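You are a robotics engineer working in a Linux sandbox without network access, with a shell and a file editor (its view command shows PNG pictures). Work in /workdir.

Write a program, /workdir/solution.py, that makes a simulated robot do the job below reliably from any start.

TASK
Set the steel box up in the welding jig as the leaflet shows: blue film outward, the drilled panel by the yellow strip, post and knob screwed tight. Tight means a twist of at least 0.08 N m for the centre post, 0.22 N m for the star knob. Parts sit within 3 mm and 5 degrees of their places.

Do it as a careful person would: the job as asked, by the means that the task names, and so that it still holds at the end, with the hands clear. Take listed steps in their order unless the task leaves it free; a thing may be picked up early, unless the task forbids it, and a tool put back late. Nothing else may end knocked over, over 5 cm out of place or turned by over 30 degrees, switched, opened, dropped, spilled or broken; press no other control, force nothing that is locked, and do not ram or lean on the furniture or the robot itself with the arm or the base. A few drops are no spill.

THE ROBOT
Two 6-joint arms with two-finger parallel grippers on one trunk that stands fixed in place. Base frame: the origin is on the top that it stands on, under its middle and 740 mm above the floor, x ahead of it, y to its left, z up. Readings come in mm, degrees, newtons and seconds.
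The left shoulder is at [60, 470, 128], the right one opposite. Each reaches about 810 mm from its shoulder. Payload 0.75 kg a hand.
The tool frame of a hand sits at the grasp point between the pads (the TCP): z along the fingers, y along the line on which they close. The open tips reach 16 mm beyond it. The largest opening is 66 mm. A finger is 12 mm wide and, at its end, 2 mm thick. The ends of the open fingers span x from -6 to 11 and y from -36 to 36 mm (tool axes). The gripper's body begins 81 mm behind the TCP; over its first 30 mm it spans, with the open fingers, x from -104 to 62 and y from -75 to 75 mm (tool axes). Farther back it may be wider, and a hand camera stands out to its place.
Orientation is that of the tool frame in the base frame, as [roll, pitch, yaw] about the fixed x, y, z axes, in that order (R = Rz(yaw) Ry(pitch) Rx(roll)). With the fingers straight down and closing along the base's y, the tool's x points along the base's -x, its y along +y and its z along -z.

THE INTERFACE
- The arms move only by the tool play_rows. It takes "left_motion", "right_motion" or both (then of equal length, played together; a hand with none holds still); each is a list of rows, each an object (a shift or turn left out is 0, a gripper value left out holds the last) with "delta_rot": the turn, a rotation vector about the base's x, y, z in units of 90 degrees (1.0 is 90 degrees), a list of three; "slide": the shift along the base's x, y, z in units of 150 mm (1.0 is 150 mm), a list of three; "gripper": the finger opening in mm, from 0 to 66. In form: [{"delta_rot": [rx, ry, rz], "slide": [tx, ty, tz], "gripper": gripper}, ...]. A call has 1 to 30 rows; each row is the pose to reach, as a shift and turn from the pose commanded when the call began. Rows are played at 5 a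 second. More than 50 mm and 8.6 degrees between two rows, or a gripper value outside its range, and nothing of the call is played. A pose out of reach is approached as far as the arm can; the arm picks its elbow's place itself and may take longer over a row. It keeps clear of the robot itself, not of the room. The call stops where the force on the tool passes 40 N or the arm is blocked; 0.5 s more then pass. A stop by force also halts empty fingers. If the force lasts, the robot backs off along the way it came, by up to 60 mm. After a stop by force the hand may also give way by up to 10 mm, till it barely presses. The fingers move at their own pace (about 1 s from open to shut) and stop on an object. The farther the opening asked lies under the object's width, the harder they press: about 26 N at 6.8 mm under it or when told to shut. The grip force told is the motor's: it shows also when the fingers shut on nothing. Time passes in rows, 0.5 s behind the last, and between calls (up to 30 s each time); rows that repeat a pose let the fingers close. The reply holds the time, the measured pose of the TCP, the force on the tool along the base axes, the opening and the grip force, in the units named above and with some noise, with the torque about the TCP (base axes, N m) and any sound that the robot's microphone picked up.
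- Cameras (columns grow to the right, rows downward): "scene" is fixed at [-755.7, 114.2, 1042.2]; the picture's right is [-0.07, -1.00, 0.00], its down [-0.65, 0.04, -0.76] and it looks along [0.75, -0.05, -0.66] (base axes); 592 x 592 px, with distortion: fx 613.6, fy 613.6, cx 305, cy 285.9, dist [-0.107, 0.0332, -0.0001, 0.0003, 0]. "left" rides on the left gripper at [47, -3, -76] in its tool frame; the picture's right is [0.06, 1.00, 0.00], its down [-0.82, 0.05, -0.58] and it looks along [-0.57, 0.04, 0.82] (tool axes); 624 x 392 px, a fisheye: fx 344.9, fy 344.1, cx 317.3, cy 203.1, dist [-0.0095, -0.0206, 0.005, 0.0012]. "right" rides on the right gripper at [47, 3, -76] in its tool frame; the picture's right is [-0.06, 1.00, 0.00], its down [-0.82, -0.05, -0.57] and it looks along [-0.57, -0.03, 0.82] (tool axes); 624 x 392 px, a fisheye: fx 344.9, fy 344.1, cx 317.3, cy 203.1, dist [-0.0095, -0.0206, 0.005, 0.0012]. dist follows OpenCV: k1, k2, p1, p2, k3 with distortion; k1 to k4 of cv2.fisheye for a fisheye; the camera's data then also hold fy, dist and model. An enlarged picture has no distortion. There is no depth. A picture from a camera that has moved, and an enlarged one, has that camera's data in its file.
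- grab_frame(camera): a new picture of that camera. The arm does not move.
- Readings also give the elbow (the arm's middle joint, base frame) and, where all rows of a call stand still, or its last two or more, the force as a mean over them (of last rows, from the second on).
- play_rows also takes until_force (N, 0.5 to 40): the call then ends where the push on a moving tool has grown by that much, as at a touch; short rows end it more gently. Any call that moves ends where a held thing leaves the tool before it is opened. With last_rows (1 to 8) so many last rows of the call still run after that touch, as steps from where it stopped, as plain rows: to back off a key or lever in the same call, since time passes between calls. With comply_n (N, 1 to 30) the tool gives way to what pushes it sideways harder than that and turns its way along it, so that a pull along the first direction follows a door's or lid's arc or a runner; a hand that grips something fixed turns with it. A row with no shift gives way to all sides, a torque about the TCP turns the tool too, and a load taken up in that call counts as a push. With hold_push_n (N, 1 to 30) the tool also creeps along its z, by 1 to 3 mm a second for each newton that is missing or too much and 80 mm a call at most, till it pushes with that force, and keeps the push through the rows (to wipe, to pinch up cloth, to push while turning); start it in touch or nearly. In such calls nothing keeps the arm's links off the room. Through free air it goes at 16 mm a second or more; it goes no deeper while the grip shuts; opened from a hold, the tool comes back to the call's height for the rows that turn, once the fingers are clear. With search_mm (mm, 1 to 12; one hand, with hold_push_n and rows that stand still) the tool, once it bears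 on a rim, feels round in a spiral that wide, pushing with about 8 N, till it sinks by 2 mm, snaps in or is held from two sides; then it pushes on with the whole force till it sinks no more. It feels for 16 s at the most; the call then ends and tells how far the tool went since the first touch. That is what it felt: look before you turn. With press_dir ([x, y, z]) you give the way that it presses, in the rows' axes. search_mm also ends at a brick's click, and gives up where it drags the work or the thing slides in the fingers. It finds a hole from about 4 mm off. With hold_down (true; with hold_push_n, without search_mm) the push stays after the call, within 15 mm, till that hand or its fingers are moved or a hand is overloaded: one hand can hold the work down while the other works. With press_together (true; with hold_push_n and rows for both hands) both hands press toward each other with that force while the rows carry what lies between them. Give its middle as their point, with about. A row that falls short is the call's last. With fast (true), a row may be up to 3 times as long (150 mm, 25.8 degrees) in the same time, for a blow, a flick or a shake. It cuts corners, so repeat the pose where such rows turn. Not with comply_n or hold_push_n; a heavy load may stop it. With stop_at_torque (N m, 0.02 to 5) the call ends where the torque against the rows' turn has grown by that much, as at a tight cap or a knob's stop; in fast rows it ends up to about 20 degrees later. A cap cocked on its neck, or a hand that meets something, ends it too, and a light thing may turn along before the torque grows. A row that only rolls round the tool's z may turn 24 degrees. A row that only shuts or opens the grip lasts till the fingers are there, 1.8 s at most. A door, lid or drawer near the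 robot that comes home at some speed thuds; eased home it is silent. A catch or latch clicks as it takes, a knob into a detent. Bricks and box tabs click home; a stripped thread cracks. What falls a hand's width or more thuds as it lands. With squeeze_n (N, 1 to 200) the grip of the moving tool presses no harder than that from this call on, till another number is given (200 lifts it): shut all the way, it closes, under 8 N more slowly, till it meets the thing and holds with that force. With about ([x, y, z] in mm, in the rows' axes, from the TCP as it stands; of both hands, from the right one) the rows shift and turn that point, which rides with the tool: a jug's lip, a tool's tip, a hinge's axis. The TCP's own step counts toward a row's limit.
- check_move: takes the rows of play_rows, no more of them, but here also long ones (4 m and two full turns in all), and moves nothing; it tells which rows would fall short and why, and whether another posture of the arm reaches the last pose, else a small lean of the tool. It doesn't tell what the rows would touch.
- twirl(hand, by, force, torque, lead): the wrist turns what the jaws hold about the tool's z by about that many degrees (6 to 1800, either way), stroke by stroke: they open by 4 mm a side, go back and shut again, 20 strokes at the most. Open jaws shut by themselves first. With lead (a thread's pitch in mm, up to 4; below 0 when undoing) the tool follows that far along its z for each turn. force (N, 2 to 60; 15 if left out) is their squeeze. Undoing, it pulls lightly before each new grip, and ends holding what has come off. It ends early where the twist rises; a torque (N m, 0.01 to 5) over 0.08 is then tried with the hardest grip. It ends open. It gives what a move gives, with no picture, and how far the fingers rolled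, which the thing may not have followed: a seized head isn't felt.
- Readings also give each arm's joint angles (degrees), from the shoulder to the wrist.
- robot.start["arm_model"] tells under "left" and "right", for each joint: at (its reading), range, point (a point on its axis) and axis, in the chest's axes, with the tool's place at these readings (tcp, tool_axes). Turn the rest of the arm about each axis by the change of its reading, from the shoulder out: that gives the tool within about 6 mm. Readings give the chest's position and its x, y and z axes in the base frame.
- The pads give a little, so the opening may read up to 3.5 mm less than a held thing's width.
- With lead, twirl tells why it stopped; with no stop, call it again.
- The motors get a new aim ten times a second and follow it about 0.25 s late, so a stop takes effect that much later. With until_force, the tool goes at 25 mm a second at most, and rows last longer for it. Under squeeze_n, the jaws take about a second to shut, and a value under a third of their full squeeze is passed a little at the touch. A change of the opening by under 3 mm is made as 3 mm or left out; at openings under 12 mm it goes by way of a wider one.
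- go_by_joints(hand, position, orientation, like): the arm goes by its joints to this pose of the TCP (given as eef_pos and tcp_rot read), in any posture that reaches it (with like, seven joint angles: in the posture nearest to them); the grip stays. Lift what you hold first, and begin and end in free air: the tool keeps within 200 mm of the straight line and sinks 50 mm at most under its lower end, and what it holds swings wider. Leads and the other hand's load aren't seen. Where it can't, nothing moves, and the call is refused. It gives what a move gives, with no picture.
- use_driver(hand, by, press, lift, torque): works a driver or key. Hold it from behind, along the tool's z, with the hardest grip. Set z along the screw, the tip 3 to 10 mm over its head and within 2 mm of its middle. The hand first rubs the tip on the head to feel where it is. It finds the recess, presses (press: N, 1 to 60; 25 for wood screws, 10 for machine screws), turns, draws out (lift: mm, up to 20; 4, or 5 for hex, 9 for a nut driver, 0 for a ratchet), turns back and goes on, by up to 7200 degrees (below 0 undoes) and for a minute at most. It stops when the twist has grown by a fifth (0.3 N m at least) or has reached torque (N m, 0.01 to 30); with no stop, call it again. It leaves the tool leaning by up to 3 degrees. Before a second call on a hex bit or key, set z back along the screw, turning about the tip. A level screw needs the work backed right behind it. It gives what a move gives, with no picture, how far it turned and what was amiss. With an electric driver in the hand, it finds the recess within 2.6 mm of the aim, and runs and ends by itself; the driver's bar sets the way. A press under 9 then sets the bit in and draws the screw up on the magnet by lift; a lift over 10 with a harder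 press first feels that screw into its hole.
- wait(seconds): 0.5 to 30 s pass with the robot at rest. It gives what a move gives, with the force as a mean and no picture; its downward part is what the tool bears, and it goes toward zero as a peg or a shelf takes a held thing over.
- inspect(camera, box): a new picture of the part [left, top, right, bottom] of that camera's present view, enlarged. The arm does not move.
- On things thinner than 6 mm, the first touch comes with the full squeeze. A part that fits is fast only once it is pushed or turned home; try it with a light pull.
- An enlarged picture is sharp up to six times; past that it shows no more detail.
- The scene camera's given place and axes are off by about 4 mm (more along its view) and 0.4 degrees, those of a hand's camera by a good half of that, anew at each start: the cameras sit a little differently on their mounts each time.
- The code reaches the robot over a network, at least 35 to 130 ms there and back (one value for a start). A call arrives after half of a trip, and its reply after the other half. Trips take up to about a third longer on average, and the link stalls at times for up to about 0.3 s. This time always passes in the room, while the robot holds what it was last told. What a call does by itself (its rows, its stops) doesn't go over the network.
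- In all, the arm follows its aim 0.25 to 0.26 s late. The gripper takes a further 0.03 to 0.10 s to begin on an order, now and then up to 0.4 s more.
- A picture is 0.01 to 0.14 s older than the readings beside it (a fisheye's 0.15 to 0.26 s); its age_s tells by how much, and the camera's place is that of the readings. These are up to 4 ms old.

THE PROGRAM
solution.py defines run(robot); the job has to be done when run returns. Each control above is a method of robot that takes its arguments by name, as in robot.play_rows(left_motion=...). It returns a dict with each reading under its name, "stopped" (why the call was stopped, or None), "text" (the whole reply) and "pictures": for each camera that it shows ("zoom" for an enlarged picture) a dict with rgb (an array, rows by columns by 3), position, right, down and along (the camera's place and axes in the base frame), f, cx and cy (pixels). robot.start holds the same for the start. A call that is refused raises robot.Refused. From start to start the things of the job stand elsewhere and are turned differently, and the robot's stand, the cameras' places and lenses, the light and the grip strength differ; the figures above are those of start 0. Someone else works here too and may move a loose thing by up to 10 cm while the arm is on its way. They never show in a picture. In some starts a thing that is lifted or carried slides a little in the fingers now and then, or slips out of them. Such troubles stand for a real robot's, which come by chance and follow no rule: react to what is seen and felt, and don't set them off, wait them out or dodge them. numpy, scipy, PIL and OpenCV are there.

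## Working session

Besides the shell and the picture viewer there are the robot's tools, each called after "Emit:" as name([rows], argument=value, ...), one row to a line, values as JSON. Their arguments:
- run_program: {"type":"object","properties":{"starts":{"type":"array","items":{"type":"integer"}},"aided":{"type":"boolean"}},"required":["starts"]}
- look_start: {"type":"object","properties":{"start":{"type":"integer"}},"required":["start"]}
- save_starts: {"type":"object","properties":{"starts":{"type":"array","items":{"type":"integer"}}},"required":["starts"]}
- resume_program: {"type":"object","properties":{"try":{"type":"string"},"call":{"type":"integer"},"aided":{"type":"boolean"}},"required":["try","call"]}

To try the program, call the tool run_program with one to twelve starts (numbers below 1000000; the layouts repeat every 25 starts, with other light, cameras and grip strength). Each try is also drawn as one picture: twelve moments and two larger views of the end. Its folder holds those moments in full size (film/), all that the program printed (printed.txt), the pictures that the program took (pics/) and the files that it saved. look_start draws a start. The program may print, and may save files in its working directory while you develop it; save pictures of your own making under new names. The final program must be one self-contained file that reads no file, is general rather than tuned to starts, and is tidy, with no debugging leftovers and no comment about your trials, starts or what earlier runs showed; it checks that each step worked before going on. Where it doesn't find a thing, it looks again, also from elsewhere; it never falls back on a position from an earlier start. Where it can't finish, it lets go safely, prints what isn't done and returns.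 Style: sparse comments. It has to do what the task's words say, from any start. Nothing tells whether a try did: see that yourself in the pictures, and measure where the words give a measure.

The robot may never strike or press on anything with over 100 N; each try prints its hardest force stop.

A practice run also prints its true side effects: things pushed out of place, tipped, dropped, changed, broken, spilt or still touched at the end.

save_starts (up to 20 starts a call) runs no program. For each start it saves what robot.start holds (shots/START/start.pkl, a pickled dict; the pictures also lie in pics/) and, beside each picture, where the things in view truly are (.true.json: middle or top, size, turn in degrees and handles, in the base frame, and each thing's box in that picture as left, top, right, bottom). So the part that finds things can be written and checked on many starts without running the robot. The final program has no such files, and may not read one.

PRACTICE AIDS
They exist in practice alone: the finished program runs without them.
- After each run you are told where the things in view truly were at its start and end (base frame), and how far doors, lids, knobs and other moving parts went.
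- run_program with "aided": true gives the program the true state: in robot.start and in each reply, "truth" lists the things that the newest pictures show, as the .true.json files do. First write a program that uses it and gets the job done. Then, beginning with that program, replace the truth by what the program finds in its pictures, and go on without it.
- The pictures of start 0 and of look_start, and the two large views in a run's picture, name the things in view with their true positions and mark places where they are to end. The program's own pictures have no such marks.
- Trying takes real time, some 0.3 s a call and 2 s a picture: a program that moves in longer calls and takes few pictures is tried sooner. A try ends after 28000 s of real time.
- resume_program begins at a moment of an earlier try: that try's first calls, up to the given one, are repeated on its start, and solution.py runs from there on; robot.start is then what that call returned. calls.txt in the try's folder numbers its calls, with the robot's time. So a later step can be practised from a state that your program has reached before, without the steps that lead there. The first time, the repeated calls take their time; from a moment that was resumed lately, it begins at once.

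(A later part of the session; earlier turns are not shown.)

```bash
cd /workdir && cat src/a_geom.py src/b_kin.py src/c_shape.py
```

```text
import functools
import math

import cv2
import numpy as np
from scipy.optimize import linear_sum_assignment
from scipy.spatial.transform import Rotation

X, Y, Z = np.eye(3)


def vec(*a):
    return np.array(a, float)


def unit(v):
    return v / (np.linalg.norm(v, axis=-1, keepdims=True) + 1e-12)


def norm(v):
    return float(np.linalg.norm(v))


def rot(v):
    return cv2.Rodrigues(np.radians(np.asarray(v, float)))[0]


def rotvec(R):
    return Rotation.from_matrix(R).as_rotvec(degrees=True)


def rz(a):
    return rot(Z * a)


def wrap(a, period=360.0):
    return (a + period / 2) % period - period / 2


def heading(v):
    return math.degrees(math.atan2(v[1], v[0]))


def angle(a, b):
    return math.degrees(math.acos(np.clip(unit(a) @ unit(b), -1, 1)))


def between(a, b):
    return rot(unit(np.cross(a, b)) * angle(a, b))


def pose(p=(0, 0, 0), R=None):
    T = np.eye(4)
    T[:3, 3] = p
    if R is not None:
        T[:3, :3] = R
    return T


def inv(T):
    return pose(-T[:3, :3].T @ T[:3, 3], T[:3, :3].T)


def apply(T, P):
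    return np.asarray(P, float) @ T[:3, :3].T + T[:3, 3]


def shifted(T, d):
    return pose(T[:3, 3] + d, T[:3, :3])


def turned(T, R, about=None):
    c = T[:3, 3] if about is None else about
    return pose(c + R @ (T[:3, 3] - c), R @ T[:3, :3])


def gap(A, B):
    return norm(A[:3, 3] - B[:3, 3]), norm(rotvec(A[:3, :3] @ B[:3, :3].T))


def blend(A, B, s):
    return pose(A[:3, 3] + s * (B[:3, 3] - A[:3, 3]), rot(s * rotvec(B[:3, :3] @ A[:3, :3].T)) @ A[:3, :3])


class View:
    """A picture with its lens; T is the camera's pose in the base frame."""

    def __init__(self, pic, table=None):
        self.rgb = np.ascontiguousarray(pic["rgb"])
        self.h, self.w = self.rgb.shape[:2]
        axes = np.array([pic["right"], pic["down"], pic["along"]], float).T
        self.T = pose(pic["position"], Rotation.from_matrix(axes).as_matrix())
        self.f = vec(pic["f"], pic.get("fy", pic["f"]))
        self.c = vec(pic["cx"], pic["cy"])
        self.dist = np.array(pic.get("dist", [0] * 5), float)
        self.fisheye = pic.get("model") == "fisheye"
        self.free = np.ones((self.h, self.w), bool)
        lab = cv2.cvtColor(self.rgb.astype(np.float32) / 255, cv2.COLOR_RGB2Lab)
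        self.lab = cv2.GaussianBlur(lab, (0, 0), 0.6)
        self.grain = 0.35 + 1.5 * float(np.median(np.linalg.norm(self.lab[:, 2:] - self.lab[:, :-2], axis=2))) / 2
        self.tensors, self.screens, self.hand = {}, [], None
        self.table = table

    def tint(self):
        """Log brightness, redness and blueness of each pixel, against the table's."""
        L = np.log(cv2.GaussianBlur(self.rgb.astype(np.float32), (0, 0), 0.7) + 8)
        F = np.stack([L[..., 1], L[..., 0] - L[..., 1], L[..., 2] - L[..., 1]])
        if self.table is None:
            brown = self.free & (F[1] > 0.05) & (F[1] < 0.35) & (F[2] < -0.03) & (F[2] > -0.3)
            self.table = np.median(F[:, brown if brown.sum() > 500 else self.free], 1)
        return F - self.table[:, None, None]

    def tensor(self, blur):
        """Edge direction as a doubled angle, fading to zero where there is no edge."""
        if blur not in self.tensors:
            gx, gy = (cv2.Sobel(self.lab, cv2.CV_32F, *d) / 8 for d in ((1, 0), (0, 1)))
            t = np.stack([(gx * gx - gy * gy).sum(2), 2 * (gx * gy).sum(2)], 2)
            t /= (gx * gx + gy * gy).sum(2)[..., None] + (3 * self.grain) ** 2
            t[~self.free] = 0
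            t[[0, -1]] = t[:, [0, -1]] = 0
            self.tensors[blur] = cv2.GaussianBlur(t, (0, 0), blur)
        return self.tensors[blur]

    def mask_fingers(self, tool, opening, margin=3):
        mask = np.zeros((self.h, self.w), np.uint8)
        corners = np.array([(6.5, 0, 16), (-3.3, 0, 16), (-17, 5.5, -52), (-21, 7, -75), (0, 70, -75),
                            (26, 70, -46), (26, 14, -46), (13, 27, -33), (6.5, 1.5, 16), (6.5, 0, 16)])
        P = np.vstack([np.linspace(a, b, 12) for a, b in zip(corners, corners[1:])])
        for side in (1, -1):
            Q = (P + Y * opening / 2) * (1, side, 1)
            for part in (Q, Q[24:72], np.vstack([Q[:36], Q[84:]])):
                cv2.fillPoly(mask, [np.clip(self.project(apply(tool, part)), -9000, 9000).astype(np.int32)], 1)
        size = 2 * round(margin * self.f[0] / 345) + 1
        self.hand = inv(tool), opening
        self.free = cv2.dilate(mask, cv2.getStructuringElement(cv2.MORPH_ELLIPSE, (size, size))) == 0
        self.tensors = {}

    def past_fingers(self, P, uv):
        """Which of the points, at these pixels, the fingers do not hide."""
        free = self.free[uv[:, 1].astype(int), uv[:, 0].astype(int)]
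        if self.hand is None:
            return free
        (x, y, z), opening = apply(self.hand[0], P).T, self.hand[1]
        return free | (z < 12) & ((np.abs(y) < opening / 2 - 1) & (opening > 14) | (x > 16 - 0.4 * z))

    def pixels(self, P):
        """Points in the camera's frame to pixels."""
        P = np.asarray(P, float)
        k = self.dist
        if self.fisheye:
            r = np.hypot(P[..., 0], P[..., 1]) + 1e-9
            t = np.minimum(np.arctan2(r, P[..., 2]), 1.5)
            t2 = t * t
            d = t * (1 + t2 * (k[0] + t2 * (k[1] + t2 * (k[2] + t2 * k[3]))))
            return P[..., :2] * (d / r)[..., None] * self.f + self.c
        u = P[..., :2] / np.maximum(P[..., 2:], 1e-3)
        r2 = np.minimum((u * u).sum(-1), 1.5)
        x, y = u[..., 0], u[..., 1]
        g = 1 + r2 * (k[0] + r2 * (k[1] + r2 * k[4]))
        u = np.stack([x * g + 2 * k[2] * x * y + k[3] * (r2 + 2 * x * x),
                      y * g + k[2] * (r2 + 2 * y * y) + 2 * k[3] * x * y], -1)
        return u * self.f + self.c

    def rays(self, uv):
        """Pixels to unit rays in the camera's frame."""
        uv = np.asarray(uv, float)
        u = (uv - self.c) / self.f
        if self.fisheye:
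            k = self.dist
            d = np.linalg.norm(u, axis=-1) + 1e-9
            t = d.copy()
            for _ in range(8):
                t2 = t * t
                t = d / (1 + t2 * (k[0] + t2 * (k[1] + t2 * (k[2] + t2 * k[3]))))
            return np.concatenate([u * (np.sin(t) / d)[..., None], np.cos(t)[..., None]], -1)
        one = np.ones_like(u[..., :1])
        for _ in range(8 if self.dist.any() else 0):
            u = u + (uv - self.pixels(np.concatenate([u, one], -1))) / self.f
        return unit(np.concatenate([u, one], -1))

    def project(self, P):
        return self.pixels(apply(inv(self.T), P))

    def on_plane(self, uv, z):
        d = self.rays(uv) @ self.T[:3, :3].T
        return self.T[:3, 3] + d * ((z - self.T[2, 3]) / np.minimum(d[..., 2:], -1e-3))

    def inside(self, uv, margin=0):
        return ((uv[..., 0] > margin) & (uv[..., 0] < self.w - 1 - margin)
                & (uv[..., 1] > margin) & (uv[..., 1] < self.h - 1 - margin))


UPPER, FORE, HAND = 305.85, 300.0, 199.7
CRANK = 11.23
# The first two joints are held to where the arm clears its own base.
LOW = vec(-76, -45, 17, -175, 8, -175)
HIGH = vec(62, 70 + CRANK, 178 - CRANK, 175, 126, 175)
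AXES = (Z, Y, Y, Z, Y, Z)
LINKS = (0, UPPER, FORE, 0, 0, HAND)


def chain(q, shoulder):
    """Joint points, joint axes and the tool's pose."""
    R, p, points, axes = np.eye(3), shoulder, [], []
    for a, axis, length in zip(q, AXES, LINKS):
        points.append(p)
        axes.append(R @ axis)
        R = R @ rot(axis * a)
        p = p + R[:, 2] * length
    return np.array(points), np.array(axes), pose(p, R)


def forward(q, shoulder):
    return chain(q, shoulder)[2]


def backward(T, shoulder, clamp=False):
    """Elbow-up joint angles for a tool pose, or None where it is too far."""
    w = T[:3, 3] - HAND * T[:3, 2] - shoulder
    d = float(np.clip(norm(w), 60, UPPER + FORE - 0.5))
    if d != norm(w) and not clamp:
        return None
    bend = math.degrees(math.acos((d * d - UPPER ** 2 - FORE ** 2) / (2 * UPPER * FORE)))
    lift = angle(w, Z) - math.degrees(math.acos((d * d + UPPER ** 2 - FORE ** 2) / (2 * UPPER * d)))
    M = (rz(heading(w)) @ rot(Y * (lift + bend))).T @ T[:3, :3]
    return vec(heading(w), lift, bend, heading(M[:, 2]), angle(M[:, 2], Z), heading((-M[2, 0], M[2, 1])))


def slack(q):
    return -1e3 if q is None else float(np.minimum(q - LOW, HIGH - q).min())


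def downward(yaw, lean=0.0, toward=0.0):
    """Tool axes with the camera looking along yaw and the fingers leaning toward a heading."""
    return rot(rz(toward) @ Y * -lean) @ rz(yaw) @ np.diag([-1.0, 1.0, -1.0])


def radial(radii):
    a = np.arange(len(radii)) * 2 * np.pi / len(radii)
    return radii[:, None] * np.stack([np.cos(a), np.sin(a)], 1)


class Shape:
    """Sampled edges and solid pieces of a part, in its own frame."""

    def __init__(self, step=2.5, is_round=False):
        self.step, self.round = step, is_round
        self.edges = np.zeros((0, 13))
        self.walls, self.boxes, self.slabs, self.drums = [], [], [], []

    def add(self, P, along, n1, n2, hollow):
        cols = [np.broadcast_to(v, P.shape) for v in (P, along, n1, n2)]
        self.edges = np.vstack([self.edges, np.hstack(cols + [np.full((len(P), 1), hollow)])])

    def line(self, a, b, n1, n2=None, hollow=False):
        a, b = vec(*a), vec(*b)
        n = max(1, round(norm(b - a) / self.step))
        self.add(a + np.outer((np.arange(n) + 0.5) / n, b - a), unit(b - a), n1, n1 if n2 is None else n2, hollow)

    def circle(self, c, r, face=Z, side=0, hollow=False):
        n = max(10, round(2 * np.pi * r / self.step))
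        u = X if abs(face[0]) < 0.5 else Y
        a = np.arange(n) * 2 * np.pi / n
        out = np.outer(np.cos(a), u) + np.outer(np.sin(a), np.cross(face, u))
        self.add(vec(*c) + r * out, np.cross(face, out), face, out * side if side else face, hollow)

    def loop(self, outline, level, axes=(X, Y, Z)):
        """A figure drawn on a face."""
        P = np.array(outline, float) @ np.array(axes[:2]) + axes[2] * level
        for a, b in zip(P, np.roll(P, -1, 0)):
            self.line(a, b, axes[2])

    def prism(self, outline, lo, hi, axes=(X, Y, Z), ends=(True, True)):
        """An anticlockwise outline drawn out along the third axis."""
        P = np.array(outline, float) @ np.array(axes[:2])
        w = axes[2]
        sides = unit(np.roll(P, -1, 0) - P)
        normals = np.cross(sides, w)
        for i, p in enumerate(P):
            bend = np.cross(sides[i - 1], sides[i]) @ w
            if abs(bend) > 0.5:
                self.line(p + w * lo, p + w * hi, normals[i - 1], normals[i], bend < 0)
            for level, n, wanted in zip((lo, hi), (-w, w), ends):
                if wanted:
                    self.line(p + w * level, P[(i + 1) % len(P)] + w * level, n, normals[i])

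    def box(self, lo, hi, foot=True):
        self.prism([(lo[0], lo[1]), (hi[0], lo[1]), (hi[0], hi[1]), (lo[0], hi[1])], lo[2], hi[2], ends=(foot, True))
        self.boxes.append((vec(*lo), vec(*hi)))

    def rod(self, x, y, r, lo, hi, ends=(True, True)):
        self.walls.append((radial(np.full(48, r)) + (x, y), lo, hi))
        self.drums.append((x, y, r, lo, hi))
        for level, n, wanted in zip((lo, hi), (-Z, Z), ends):
            if wanted:
                self.circle((x, y, level), r, n, 1)

    def solids(self):
        """Each solid piece's pose, half sizes and whether it is round."""
        return ([(pose((lo + hi) / 2), (hi - lo) / 2, False) for lo, hi in self.boxes]
                + [(T, half, False) for T, half in self.slabs]
                + [(pose((x, y, (lo + hi) / 2)), vec(r, r, (hi - lo) / 2), True) for x, y, r, lo, hi in self.drums])

    def bounds(self):
        """A ball round the solid pieces."""
        centre = np.mean([T[:3, 3] for T, _, _ in self.solids] or [0 * Z], 0)
        return centre, max([norm(T[:3, 3] - centre) + norm(half) for T, half, _ in self.solids], default=0)

    def skin(self, step):
        """Points on the faces of the solid pieces."""
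        points = []
        for T, half, is_round in self.solids:
            grid = np.stack(np.meshgrid(*[np.linspace(-1, 1, 1 + math.ceil(2 * h / step)) for h in half]), -1)
            P = grid[np.abs(grid).max(-1) > 0.999]
            if is_round:
                P[:, :2] = unit(P[:, :2]) * np.abs(P[:, :2]).max(1, keepdims=True)
            points.append(apply(T, P * half))
        return np.vstack(points)

    def hides(self, P, eye, grow=-0.25):
        """Which of the points the solid pieces hide from the eye."""
        hidden = np.zeros(len(P), bool)
        centre, radius = self.bounds
        if not (np.linalg.norm(np.cross(unit(P - eye), centre - eye), axis=1) < radius + 2 * grow).any():
            return hidden
        for T, half, is_round in self.solids:
            Q, D, half = (P - T[:3, 3]) @ T[:3, :3], (eye - P) @ T[:3, :3], half + grow
            D[np.abs(D) < 1e-6] = 1e-6
            a, b = (-half - Q) / D, (half - Q) / D
            if is_round:
                flat = (D[:, :2] ** 2).sum(1)
                mid = -(Q * D)[:, :2].sum(1) / flat
                span = np.sqrt(np.maximum(mid ** 2 - ((Q[:, :2] ** 2).sum(1) - half[0] ** 2) / flat, 0))
                a[:, :2], b[:, :2] = (mid - span)[:, None], (mid + span)[:, None]
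            hidden |= np.maximum(np.minimum(a, b).max(1), 0) < np.minimum(np.maximum(a, b).min(1), 1)
        return hidden

    def seen_from(self, eye):
        """Visible edge points and their directions."""
        E = self.edges
        to_eye = unit(eye - E[:, :3])
        a, b = (to_eye * E[:, 6:9]).sum(1), (to_eye * E[:, 9:12]).sum(1)
        keep = np.where(E[:, 12] > 0, np.minimum(a, b) > 0.1, np.maximum(a, b) > 0.03)
        P, D = [E[keep, :3]], [E[keep, 3:6]]
        for ring, lo, hi in self.walls:
            ahead = np.roll(ring, -1, 0)
            along, to_eye = ahead - np.roll(ring, 1, 0), eye[:2] - ring
            facing = along[:, 0] * to_eye[:, 1] - along[:, 1] * to_eye[:, 0]
            after = np.roll(facing, -1)
            n = max(1, round((hi - lo) / self.step))
            for k in np.flatnonzero(facing * after < 0):
                p = ring[k] + (ahead[k] - ring[k]) * facing[k] / (facing[k] - after[k])
                P.append(vec(*p, lo) + np.outer((np.arange(n) + 0.5) * (hi - lo) / n, Z))
                D.append(np.tile(Z, (n, 1)))
        P, D = np.vstack(P), np.vstack(D)
        keep = ~self.hides(P, eye)
        return P[keep], D[keep]
```

```bash
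cd /workdir && cat src/d_parts.py src/d_things.py src/e_fit.py src/f_calib.py
```

```text
FEET, PLATE = 4.0, 12.0
TIPS, PAD = 16.0, 2.2
PINS = vec(97.0, 72.0)
RACK_SLOTS = (-69, -23, 23, 69)


def rectangle(x, y, centre=(0, 0)):
    return np.array([(-x, -y), (x, -y), (x, y), (-x, y)]) + centre


def make_jig():
    s = Shape(3.0)
    s.box((-128.85, -103.7, 0), (128.85, 103.7, PLATE), foot=False)
    s.loop(rectangle(110.35, 7.25, (0, -96.15)), PLATE + 0.2)
    s.step = 1.8
    for a, b in ((1, 1), (1, -1), (-1, 1), (-1, -1)):
        s.rod(a * 119, b * 94, 4.85, PLATE, PLATE + 3.7)
        for x, y in ((a * 16, b * PINS[1]), (a * PINS[0], b * 16)):
            s.rod(x, y, 4, PLATE, PLATE + 12.5, (True, False))
            s.circle((x, y, PLATE + 15.85), 2.55)
        foot = rectangle(6.8, 6.8, (a * 82.5, b * 57.45))
        s.prism(foot, PLATE, PLATE + 12, ends=(True, False))
        s.boxes.append((vec(*foot[0], PLATE), vec(*foot[2], PLATE + 14)))
        s.loop(rectangle(5.1, 5.1, (a * 83.5, b * 58.45)), PLATE + 17.95)
    s.circle((0, 0, PLATE + 11), 3)
    return s


def make_hand(opening):
    s = Shape()
    y = opening / 2
    s.boxes += [(vec(-8, -y - 8, -5), vec(12, y + 8, 16)), (vec(-22, -y - 27, -73), vec(26, y + 27, -5)),
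                (vec(-30, -78, -105), vec(30, 78, -73)), (vec(-104, -25, -135), vec(63, 25, -75)),
                (vec(-40, -40, -240), vec(40, 40, -105))]
    return s


def make_fingertips(opening):
    s = Shape()
    for k in (1, -1):
        y = k * opening / 2
        for s.step, a, b in ((0.7, (6.7, y, 16), (-2.4, y, 16)), (0.15, (7.2, y + k * 0.25, 16), (7.2, y + k, 16)),
                             (1.5, (-3.45, y + k * 0.15, 14.2), (-9.5, y + k * 1.8, -5.6))):
            s.line(a, b, -Z)
    return s


def make_block():
    s = Shape(2.0)
    s.prism([(-20.5, 0), (20.5, 0), (20.5, 10), (-2.5, 10), (-2.5, 28), (-8.35, 28), (-10.15, 24.5), (-10.15, 5),
             (-12.85, 5), (-12.85, 24.5), (-14.65, 28), (-20.5, 28)], -28, 28, (Y, Z, X))
    s.boxes += [(vec(-28, y0, 0), vec(28, y1, z)) for y0, y1, z in (
        (-20.5, 20.5, 5), (-10.1, 20.5, 10), (-20.5, -14.65, 28), (-8.35, -2.5, 28), (-15, -12.9, 24), (-10.1, -8, 24))]
    for x in (-16, 16):
        s.circle((x, 9.55, 10), 4.5)
        s.circle((x, 9.55, 0), 4.5, -Z)
    return s


def make_post():
    s = Shape(2.0, True)
    s.rod(0, 0, 8, 0.5, 70.7, (True, False))
    s.rod(0, 0, 3.92, 72.5, 115.5, (False, False))
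    s.step = 0.8
    s.circle((0, 0, 72.5), 6.4)
    s.circle((0, 0, 115.5), 3.92, Z, 1)
    s.circle((0, 0, 116.8), 2.93)
    return s


def make_disc(outer, mouth, height):
    s = Shape(1.2, True)
    s.rod(0, 0, outer, 0.65, height - 0.65)
    for level, face in ((0, -Z), (height, Z)):
        s.circle((0, 0, level), mouth, face)
    return s


def make_knob():
    s = Shape(1.2)
    radii = 18.1 + 1.9 * np.cos(np.radians(np.arange(0, 360, 4)) * 6)
    s.prism(radial(radii - 0.3), 11.5, 23.7)
    s.walls.append((radial(radii), 12.3, 23))
    s.rod(0, 0, 9.55, 0, 11.2, (True, False))
    s.circle((0, 0, 0), 5.8, -Z)
    s.drums += [(0, 0, 15.8, 11.5, 23.7)] + [(x, y, 4.3, 11.5, 23.7) for x, y in radial(np.full(6, 15.3))]
    return s


def make_cover():
    s = Shape(2.5)
    s.box((-77, -55.5, 6), (77, 55.5, 8.2))
    for side in (-1, 1):
        s.line((-77, side * 55.5, 0), (77, side * 55.5, 0), Y * side)
        s.boxes.append((vec(-77, side * 54.5 - 1, 0), vec(77, side * 54.5 + 1, 6)))
    s.step = 1.0
    s.rod(0, 0, 12, 8.2, 29.7)
    s.circle((0, 0, 30), 6.1)
    return s


def make_panel(half, drilled=False):
    """The blue film faces +y."""
    s = Shape(2.5)
    s.box((-half, -1, 0), (half, 1, 70))
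    s.loop(rectangle(27.5, half - 7.7, (35, 0)), 1, (Z, X, Y))
    for x in (-45, 45) * drilled:
        for side in (-1, 1):
            s.circle((x, side, 35), 10, Y * side)
    return s


def make_rack():
    s = Shape(3.0)
    s.box((-90, -40, 0), (90, 40, 10))
    for x in RACK_SLOTS:
        s.box((x - 9, -40, 10), (x + 9, 40, 28), foot=False)
    return s


def make_board():
    s = Shape(3.0)
    s.box((-100, -32, 0), (100, 32, 12))
    return s


def make_leaflet():
    """A sheet that leans back on its stand; the print faces -y."""
    s = Shape(8.0)
    face = pose((0, -22, 132), rot(X * 60))
    s.loop(rectangle(210, 150) + (0, face[:3, 1] @ face[:3, 3]), face[:3, 2] @ face[:3, 3], face[:3, :3].T)
    s.slabs += [(face @ pose(-2 * Z), vec(210, 151, 2)), (pose((0, 70, 130)), vec(210, 26, 130))]
    s.boxes.append((vec(-210, -92, 0), vec(210, 96, 4)))
    return s


ANY_WAY = range(0, 360, 15)
UPRIGHT, ON_SIDE, ON_END, OVERTURNED = np.eye(3), rot(X * 90), rot(Y * 90), rot(X * 180)


class Thing:
    """Rests are the ways a thing can lie, each with the turn after which it looks the same again."""

    def __init__(self, name, shape, colour=None, rests=((UPRIGHT, 180),), T=None):
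        self.name, self.shape, self.colour, self.rests, self.T = name, shape, colour, rests, T
        self.skin = shape.skin(6.0)
        self.middle = (self.skin.min(0) + self.skin.max(0)) / 2
        self.radius = float(np.linalg.norm(self.skin - self.middle, axis=1).max())

    @property
    def centre(self):
        return apply(self.T, self.middle)

    @property
    def propped(self):
        return min(abs(angle(self.T[:3, 2], Z) - angle(R[:, 2], Z)) for R, _ in self.rests) > 3

    def lying(self, R, place, level=0.0):
        """The pose with these axes in which the thing touches a level, with its middle over a place."""
        return pose((*(place[:2] - (R @ self.middle)[:2]), level - (self.skin @ R[2]).min()), R)


class Grip:
    """The tool's pose in a part's frame, the width held, and how much less sure than others this hold is."""

    def __init__(self, G, width, cost):
        self.G, self.width, self.cost = G, width, cost


def grips_round(middle, across, width, depth, cost=0.0, flips=(1, -1)):
    """Holds from all directions square to a closing line, with the tips so far past its middle."""
    first = Z if abs(across[2]) < 0.5 else X
    for flip in flips:
        for turn in np.arange(0, 360, 7.5):
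            z = rot(across * turn) @ first
            R = np.stack([np.cross(flip * across, z), flip * across, z], 1)
            yield Grip(pose(vec(*middle) - R @ (PAD, 0, TIPS - depth), R), width, cost)


class Part(Thing):
    def __init__(self, name, shape, colour, mass, grips, rests, spins=(0,)):
        super().__init__(name, shape, colour, rests)
        self.mass, self.grips = mass, list(grips)
        self.spins = [pose(R=rz(a)) for a in spins]
        self.mounted, self.last = False, None


def new_post():
    grips = [*grips_round((0, 0, 56), Y, 16, 9, 0, (1,)), *grips_round((0, 0, 50), Y, 16, 3.5, 1, (1,))]
    return Part("centre post", make_post(), "grey", 0.13, grips, [(UPRIGHT, 1), (ON_END, 360)], ANY_WAY)


def new_disc(name, colour, mass, outer, mouth, height):
    grips = [g for rise in (0, 1, 2) for g in grips_round((0, 0, height / 2 + 1 + rise), Y, 2 * outer, 4, 0.3 * rise, (1,))]
    return Part(name, make_disc(outer, mouth, height), colour, mass, grips, [(UPRIGHT, 1)], ANY_WAY)


def new_block():
    grips = [*grips_round((0, -11.5, 19.5), Y, 18, 6), *grips_round((0, -11.5, 22), Y, 18, 6, 0.5),
             *grips_round((0, -6, 12), X, 56, 7, 1.5), *grips_round((0, -11.5, 17), X, 56, 7, 1.5)]
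    rests = [UPRIGHT, ON_SIDE, ON_END, ON_END.T, OVERTURNED, rot(X * -142)]
    return Part("slotted block", make_block(), "red", 0.09, grips, [(R, 360) for R in rests])


def new_panel(name, half, drilled=False):
    grips = [g for x in (0, -20, 20) for g in grips_round((x, 0, 63), Y, 2, 8, abs(x) / 20)]
    return Part(name, make_panel(half, drilled), "blue", half * 0.0022, grips, [(ON_SIDE, 180)])


def new_cover():
    grips = [g for a in ANY_WAY for rise in (0, 3) for g in grips_round((0, 0, 18.5 + rise), rz(a) @ Y, 24, 7, rise / 6, (1,))]
    return Part("cover", make_cover(), "grey", 0.36, grips, [(UPRIGHT, 180)], (0, 180))


def new_knob():
    grips = [*grips_round((0, 0, 17.5), X, 40, 6, flips=(1,)), *grips_round((0, 0, 17.5), Y, 33.5, 6, 1.0, (1,)),
             *grips_round((0, 0, 15), X, 40, 6, 1.0, (1,))]
    rests = [(UPRIGHT, 60), (OVERTURNED, 60), (rot(X * 55.5), 360), (ON_SIDE, 360)]
    return Part("star knob", make_knob(), "black", 0.04, grips, rests, range(0, 360, 60))


def sample(image, uv):
    flat = uv.reshape(-1, 2).astype(np.float32)
    pad = -len(flat) % 1024
    grid = np.vstack([flat, np.zeros((pad, 2), np.float32)]).reshape(-1, 1024, 2)
    out = cv2.remap(image, grid, None, cv2.INTER_LINEAR, borderMode=cv2.BORDER_REPLICATE)
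    return out.reshape((-1,) + image.shape[2:])[:len(flat)].reshape(uv.shape[:-1] + image.shape[2:])


def screened(P, eye, others, grow):
    hidden = np.zeros(len(P), bool)
    for shape, T in others:
        hidden |= shape.hides(apply(inv(T), P), apply(inv(T), eye), grow)
    return hidden


def outline(view, shape, T, others=()):
    """Edge points of a shape that the picture can show: model points, pixels and their normals."""
    eye = view.T[:3, 3]
    P, D = shape.seen_from(apply(inv(T), eye))
    W = apply(T, P)
    uv = view.project(W)
    along = view.project(apply(T, P + 0.2 * D)) - uv
    keep = view.inside(uv, 3) & ((W - eye) @ view.T[:3, 2] > 5)
    keep &= np.linalg.norm(along, axis=1) > 0.04 * view.f[0] / np.linalg.norm(W - eye, axis=1)
    keep[keep] = view.past_fingers(W[keep], uv[keep])
    keep[keep] = ~screened(W[keep], eye, [*others, *view.screens], 1.2)
    along = unit(along[keep])
    return P[keep], uv[keep], np.stack([-along[:, 1], along[:, 0]], 1)


def edge_offsets(view, uv, normals, reach):
    """Up to three edges across each point: offsets in pixels and strengths."""
    t = np.arange(-reach - 1.5, reach + 1.51, 0.5)
    along = np.stack([normals[:, 1], -normals[:, 0]], 1)
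    grid = uv[:, None] + t[None, :, None] * normals[:, None]
    profile = sum(sample(view.lab, grid + k * along[:, None]) for k in (-1.2, 0, 1.2)) / 3
    g = np.linalg.norm(profile[:, 4:] - profile[:, :-4], axis=2) / 2
    a, b, c = g[:, :-2], g[:, 1:-1], g[:, 2:]
    peak = np.where((b > a) & (b >= c) & (b > 0.3 * g.max(1, keepdims=True)), b, 0)
    where = t[3:-3] + 0.25 * (a - c) / np.minimum(a - 2 * b + c, -1e-6)
    best = np.argsort(-peak, 1)[:, :3]
    return np.take_along_axis(where, best, 1), np.take_along_axis(peak, best, 1)


def nudged(T, x):
    return T @ pose(x[:3], rot(x[3:]))


def deviation(T, ref):
    D = inv(ref) @ T
    return np.concatenate([D[:3, 3], rotvec(D[:3, :3])])


class Fit:
    def __init__(self, T, share=0.0, count=0, info=None):
        self.T, self.share, self.count = T, share, count
        self.info = np.zeros((6, 6)) if info is None else info
        self.score = count * (2 - 1 / share) if share else -1e6


def refine(views, shape, T, sigma, reaches=(6, 3, 2), others=(), frame=None, prior=None):
    """Fit a shape's edges to pictures; sigma is how far it may stray, in mm and degrees of a frame on it."""
    prior = T if prior is None else prior
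    F = np.eye(4) if frame is None else inv(prior) @ frame
    A = np.kron(np.eye(2), F[:3, :3].T)
    A[:3, 3:] = F[:3, :3].T @ np.radians(np.cross(np.eye(3), F[:3, 3])).T
    stiff = A.T @ np.diag(1 / np.square(np.array(sigma, float))) @ A
    stiff[5, 5] += 1e4 * shape.round
    fit = Fit(T)
    for reach in reaches:
        found = []
        for view in views:
            P, uv, normals = outline(view, shape, T, others)
            if len(P):
                found.append((view, P, uv, normals) + edge_offsets(view, uv, normals, reach))
        if sum(len(f[1]) for f in found) < 8:
            return Fit(T)
        for width in (1.0, 0.7, 0.5, 0.4):
            width = max(1.1, width * reach)
            info, pull, good, total = np.zeros((6, 6)), np.zeros(6), 0, 0
            for view, P, uv, normals, offsets, strength in found:
                now = view.project(apply(T, P))
                slope = np.stack([((view.project(apply(T, P + 0.05 * e)) - now) * normals).sum(1) / 0.05
                                  for e in np.eye(3)], 1)
                J = np.hstack([slope, np.cross(P, slope) * np.pi / 180])
                miss = offsets - ((now - uv) * normals).sum(1)[:, None]
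                trust = np.clip((strength - view.grain) / (3 * view.grain), 0, 1)
                weight = trust * np.maximum(1 - (miss / (1.5 * width)) ** 2, 0) ** 2
                pick = np.arange(len(P)), weight.argmax(1)
                w, miss = weight[pick], miss[pick]
                info += J.T @ (J * w[:, None])
                pull += J.T @ (w * miss)
                near = max(1.1, 0.3 * view.f[0] / norm(T[:3, 3] - view.T[:3, 3]))
                good += int(((w > 0.1) & (np.abs(miss) < near)).sum())
                total += len(P)
            T = nudged(T, np.linalg.solve(info + stiff, pull - stiff @ deviation(T, prior)))
            fit = Fit(T, good / total, good, info)
    return fit


def edge_scores(view, uv, normals, blur):
    """How well the picture's edges run along the given ones; the last but one axis is averaged."""
    t = sample(view.tensor(blur), uv)
    nx, ny = normals[..., 0], normals[..., 1]
    return (t[..., 0] * (nx * nx - ny * ny) + t[..., 1] * 2 * nx * ny).mean(-1)


def best_shift(view, shape, T, reach, others=(), blur=1.5):
    """The shift in the picture at which the shape's edges match best: (score, from, to)."""
    _, uv, normals = outline(view, shape, T, others)
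    if len(uv) < 8:
        return -1.0, view.c, view.c
    thin = slice(None, None, 1 + len(uv) // 250)
    steps = np.arange(-reach, reach + 0.1, blur)
    shifts = np.stack(np.meshgrid(steps, steps), -1).reshape(-1, 2)
    scores = edge_scores(view, uv[thin] + shifts[:, None], normals[thin], blur)
    k = int(scores.argmax())
    return float(scores[k]), uv.mean(0), uv.mean(0) + shifts[k]


def search(view, shape, T, reach, yaws=(0,), others=(), about=None):
    """For each turn about the vertical, the best level shift within reach: (score, pose), best first."""
    scale = view.f[0] / norm(T[:3, 3] - view.T[:3, 3])
    blur = min((1.2, 1.8, 2.7, 4, 6), key=lambda b: abs(b - reach * scale / 14))
    steps = np.arange(-reach, reach + 0.01, blur / scale)
    shifts = np.stack(np.meshgrid(steps, steps), -1).reshape(-1, 2)
    found = []
    for yaw in yaws:
        U = turned(T, rz(yaw), about)
        P, uv, normals = outline(view, shape, U, others)
        if len(P) >= 12:
            thin = slice(None, None, 1 + len(P) // 200)
            W = apply(U, P[thin])
            slope = np.stack([view.project(W + e) - uv[thin] for e in (X, Y)])
            scores = edge_scores(view, uv[thin] + np.tensordot(shifts, slope, 1), normals[thin], blur)
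            k = int(scores.argmax())
            found.append((float(scores[k]), shifted(U, vec(*shifts[k], 0))))
    return sorted(found, key=lambda f: -f[0])


def swing(view, T, start, end):
    """The pose turned about the camera, so that one pixel goes to another."""
    a, b = view.rays(np.array([start, end])) @ view.T[:3, :3].T
    return turned(T, between(a, b), view.T[:3, 3])


def best(fits):
    return max(fits, key=lambda f: f.score, default=Fit(np.eye(4)))


class Calibration:
    """How the true hand departs from the pose that the motors read, learned from sights of the jig."""

    SAG = vec(0, 0, 0.03, 0, 0, 0)
    # Each joint's tilt (6 x 3), its sag (6), the tool's shift (3), the camera's tilt (3), the jig's x, y and yaw.
    SPREAD = vec(.3, .4, .3, .2, .4, .2, .2, .5, .2, .3, .3, 3.5, .3, 3.5, .3, .3, .3, 3.5,
                 .01, .03, .05, .35, .35, .01, 1.3, 1, 1.5, .25, .25, .25, 30, 30, 6)
    FLOOR = np.diag(vec(.15, .15, .2, .06, .06, .05) ** 2)

    def __init__(self, shoulder):
        self.shoulder = shoulder
        self.x = np.zeros(len(self.SPREAD))
        self.mount = np.zeros(3)
        self.origin = np.eye(4)
        self.sights = []

    def torques(self, q, load):
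        points, axes, T = chain(q, self.shoulder)
        masses = ((1, 0.8, points[1] + 0.65 * (points[2] - points[1])),
                  (2, 0.75, points[2] + 0.63 * (points[3] - points[2])),
                  (5, 0.7, apply(T, (-13, 0, -118))), (5, load, apply(T, (0, 0, 20))))
        total = np.zeros(6)
        for last, kg, p in masses:
            d = p - points[:last + 1]
            total[:last + 1] += 0.00981 * kg * (d[:, 0] * axes[:last + 1, 1] - d[:, 1] * axes[:last + 1, 0])
        return total

    def frames(self, q, torques):
        R, p, joints = np.eye(3), self.shoulder, []
        for j, a in enumerate(q + (self.SAG + self.x[18:24]) * torques):
            R = R @ rot(self.x[3 * j:3 * j + 3])
            joints.append((p, R))
            R = R @ rot(AXES[j] * a)
            p = p + R[:, 2] * LINKS[j]
        return joints, pose(p + R @ self.x[24:27], R)

    def tool(self, q, load):
        return self.frames(q, self.torques(q, load))[1]

    def joints(self, T, load):
        """The readings at which the true tool has this pose."""
        read = T
        for _ in range(3):
            q = backward(read, self.shoulder, clamp=True)
            read = forward(q, self.shoulder) @ inv(self.tool(q, load)) @ T
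        return backward(read, self.shoulder)

    def camera(self, given):
        """The camera's pose in the tool's frame."""
        return turned(shifted(given, self.mount), rot(self.x[27:30]), Z * TIPS)

    def jig(self):
        return turned(shifted(self.origin, vec(*self.x[30:32], 0)), rz(self.x[32]))

    def learn(self, q, load, view, fit):
        weight = np.linalg.inv(2 * np.linalg.inv(fit.info + 1e-4 * np.eye(6)) + self.FLOOR)
        self.sights.append((q, self.torques(q, load), view.given, inv(view.T) @ fit.T, weight))
        for _ in range(3):
            info, pull = np.diag(self.SPREAD ** -2), -self.x * self.SPREAD ** -2
            for sight in self.sights:
                miss, J = self.linearise(*sight[:4])
                weight = sight[4]
                if len(self.sights) > 8:
                    weight = weight / (1 + miss @ weight @ miss / 40)
                info += J.T @ weight @ J
                pull -= J.T @ weight @ miss
            self.x += np.linalg.solve(info, pull)

    def linearise(self, q, torques, given, seen):
        joints, tool = self.frames(q, torques)
        T, jig = tool @ self.camera(given) @ seen, self.jig()

        def spin(p, axes):
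            return np.hstack([np.radians(np.cross(axes, T[:3, 3] - p)), axes])

        def slide(axes):
            return np.hstack([axes, 0 * axes])

        rows = [spin(p, R.T) for p, R in joints]
        rows += [spin(p, (R @ axis)[None]) * t for (p, R), axis, t in zip(joints, AXES, torques)]
        rows += [slide(tool[:3, :3].T), spin(apply(tool, Z * TIPS), tool[:3, :3].T),
                 -slide(np.eye(3)[:2]), -spin(jig[:3, 3], Z[None])]
        return deviation(T, jig), np.kron(np.eye(2), jig[:3, :3].T) @ np.vstack(rows).T
```

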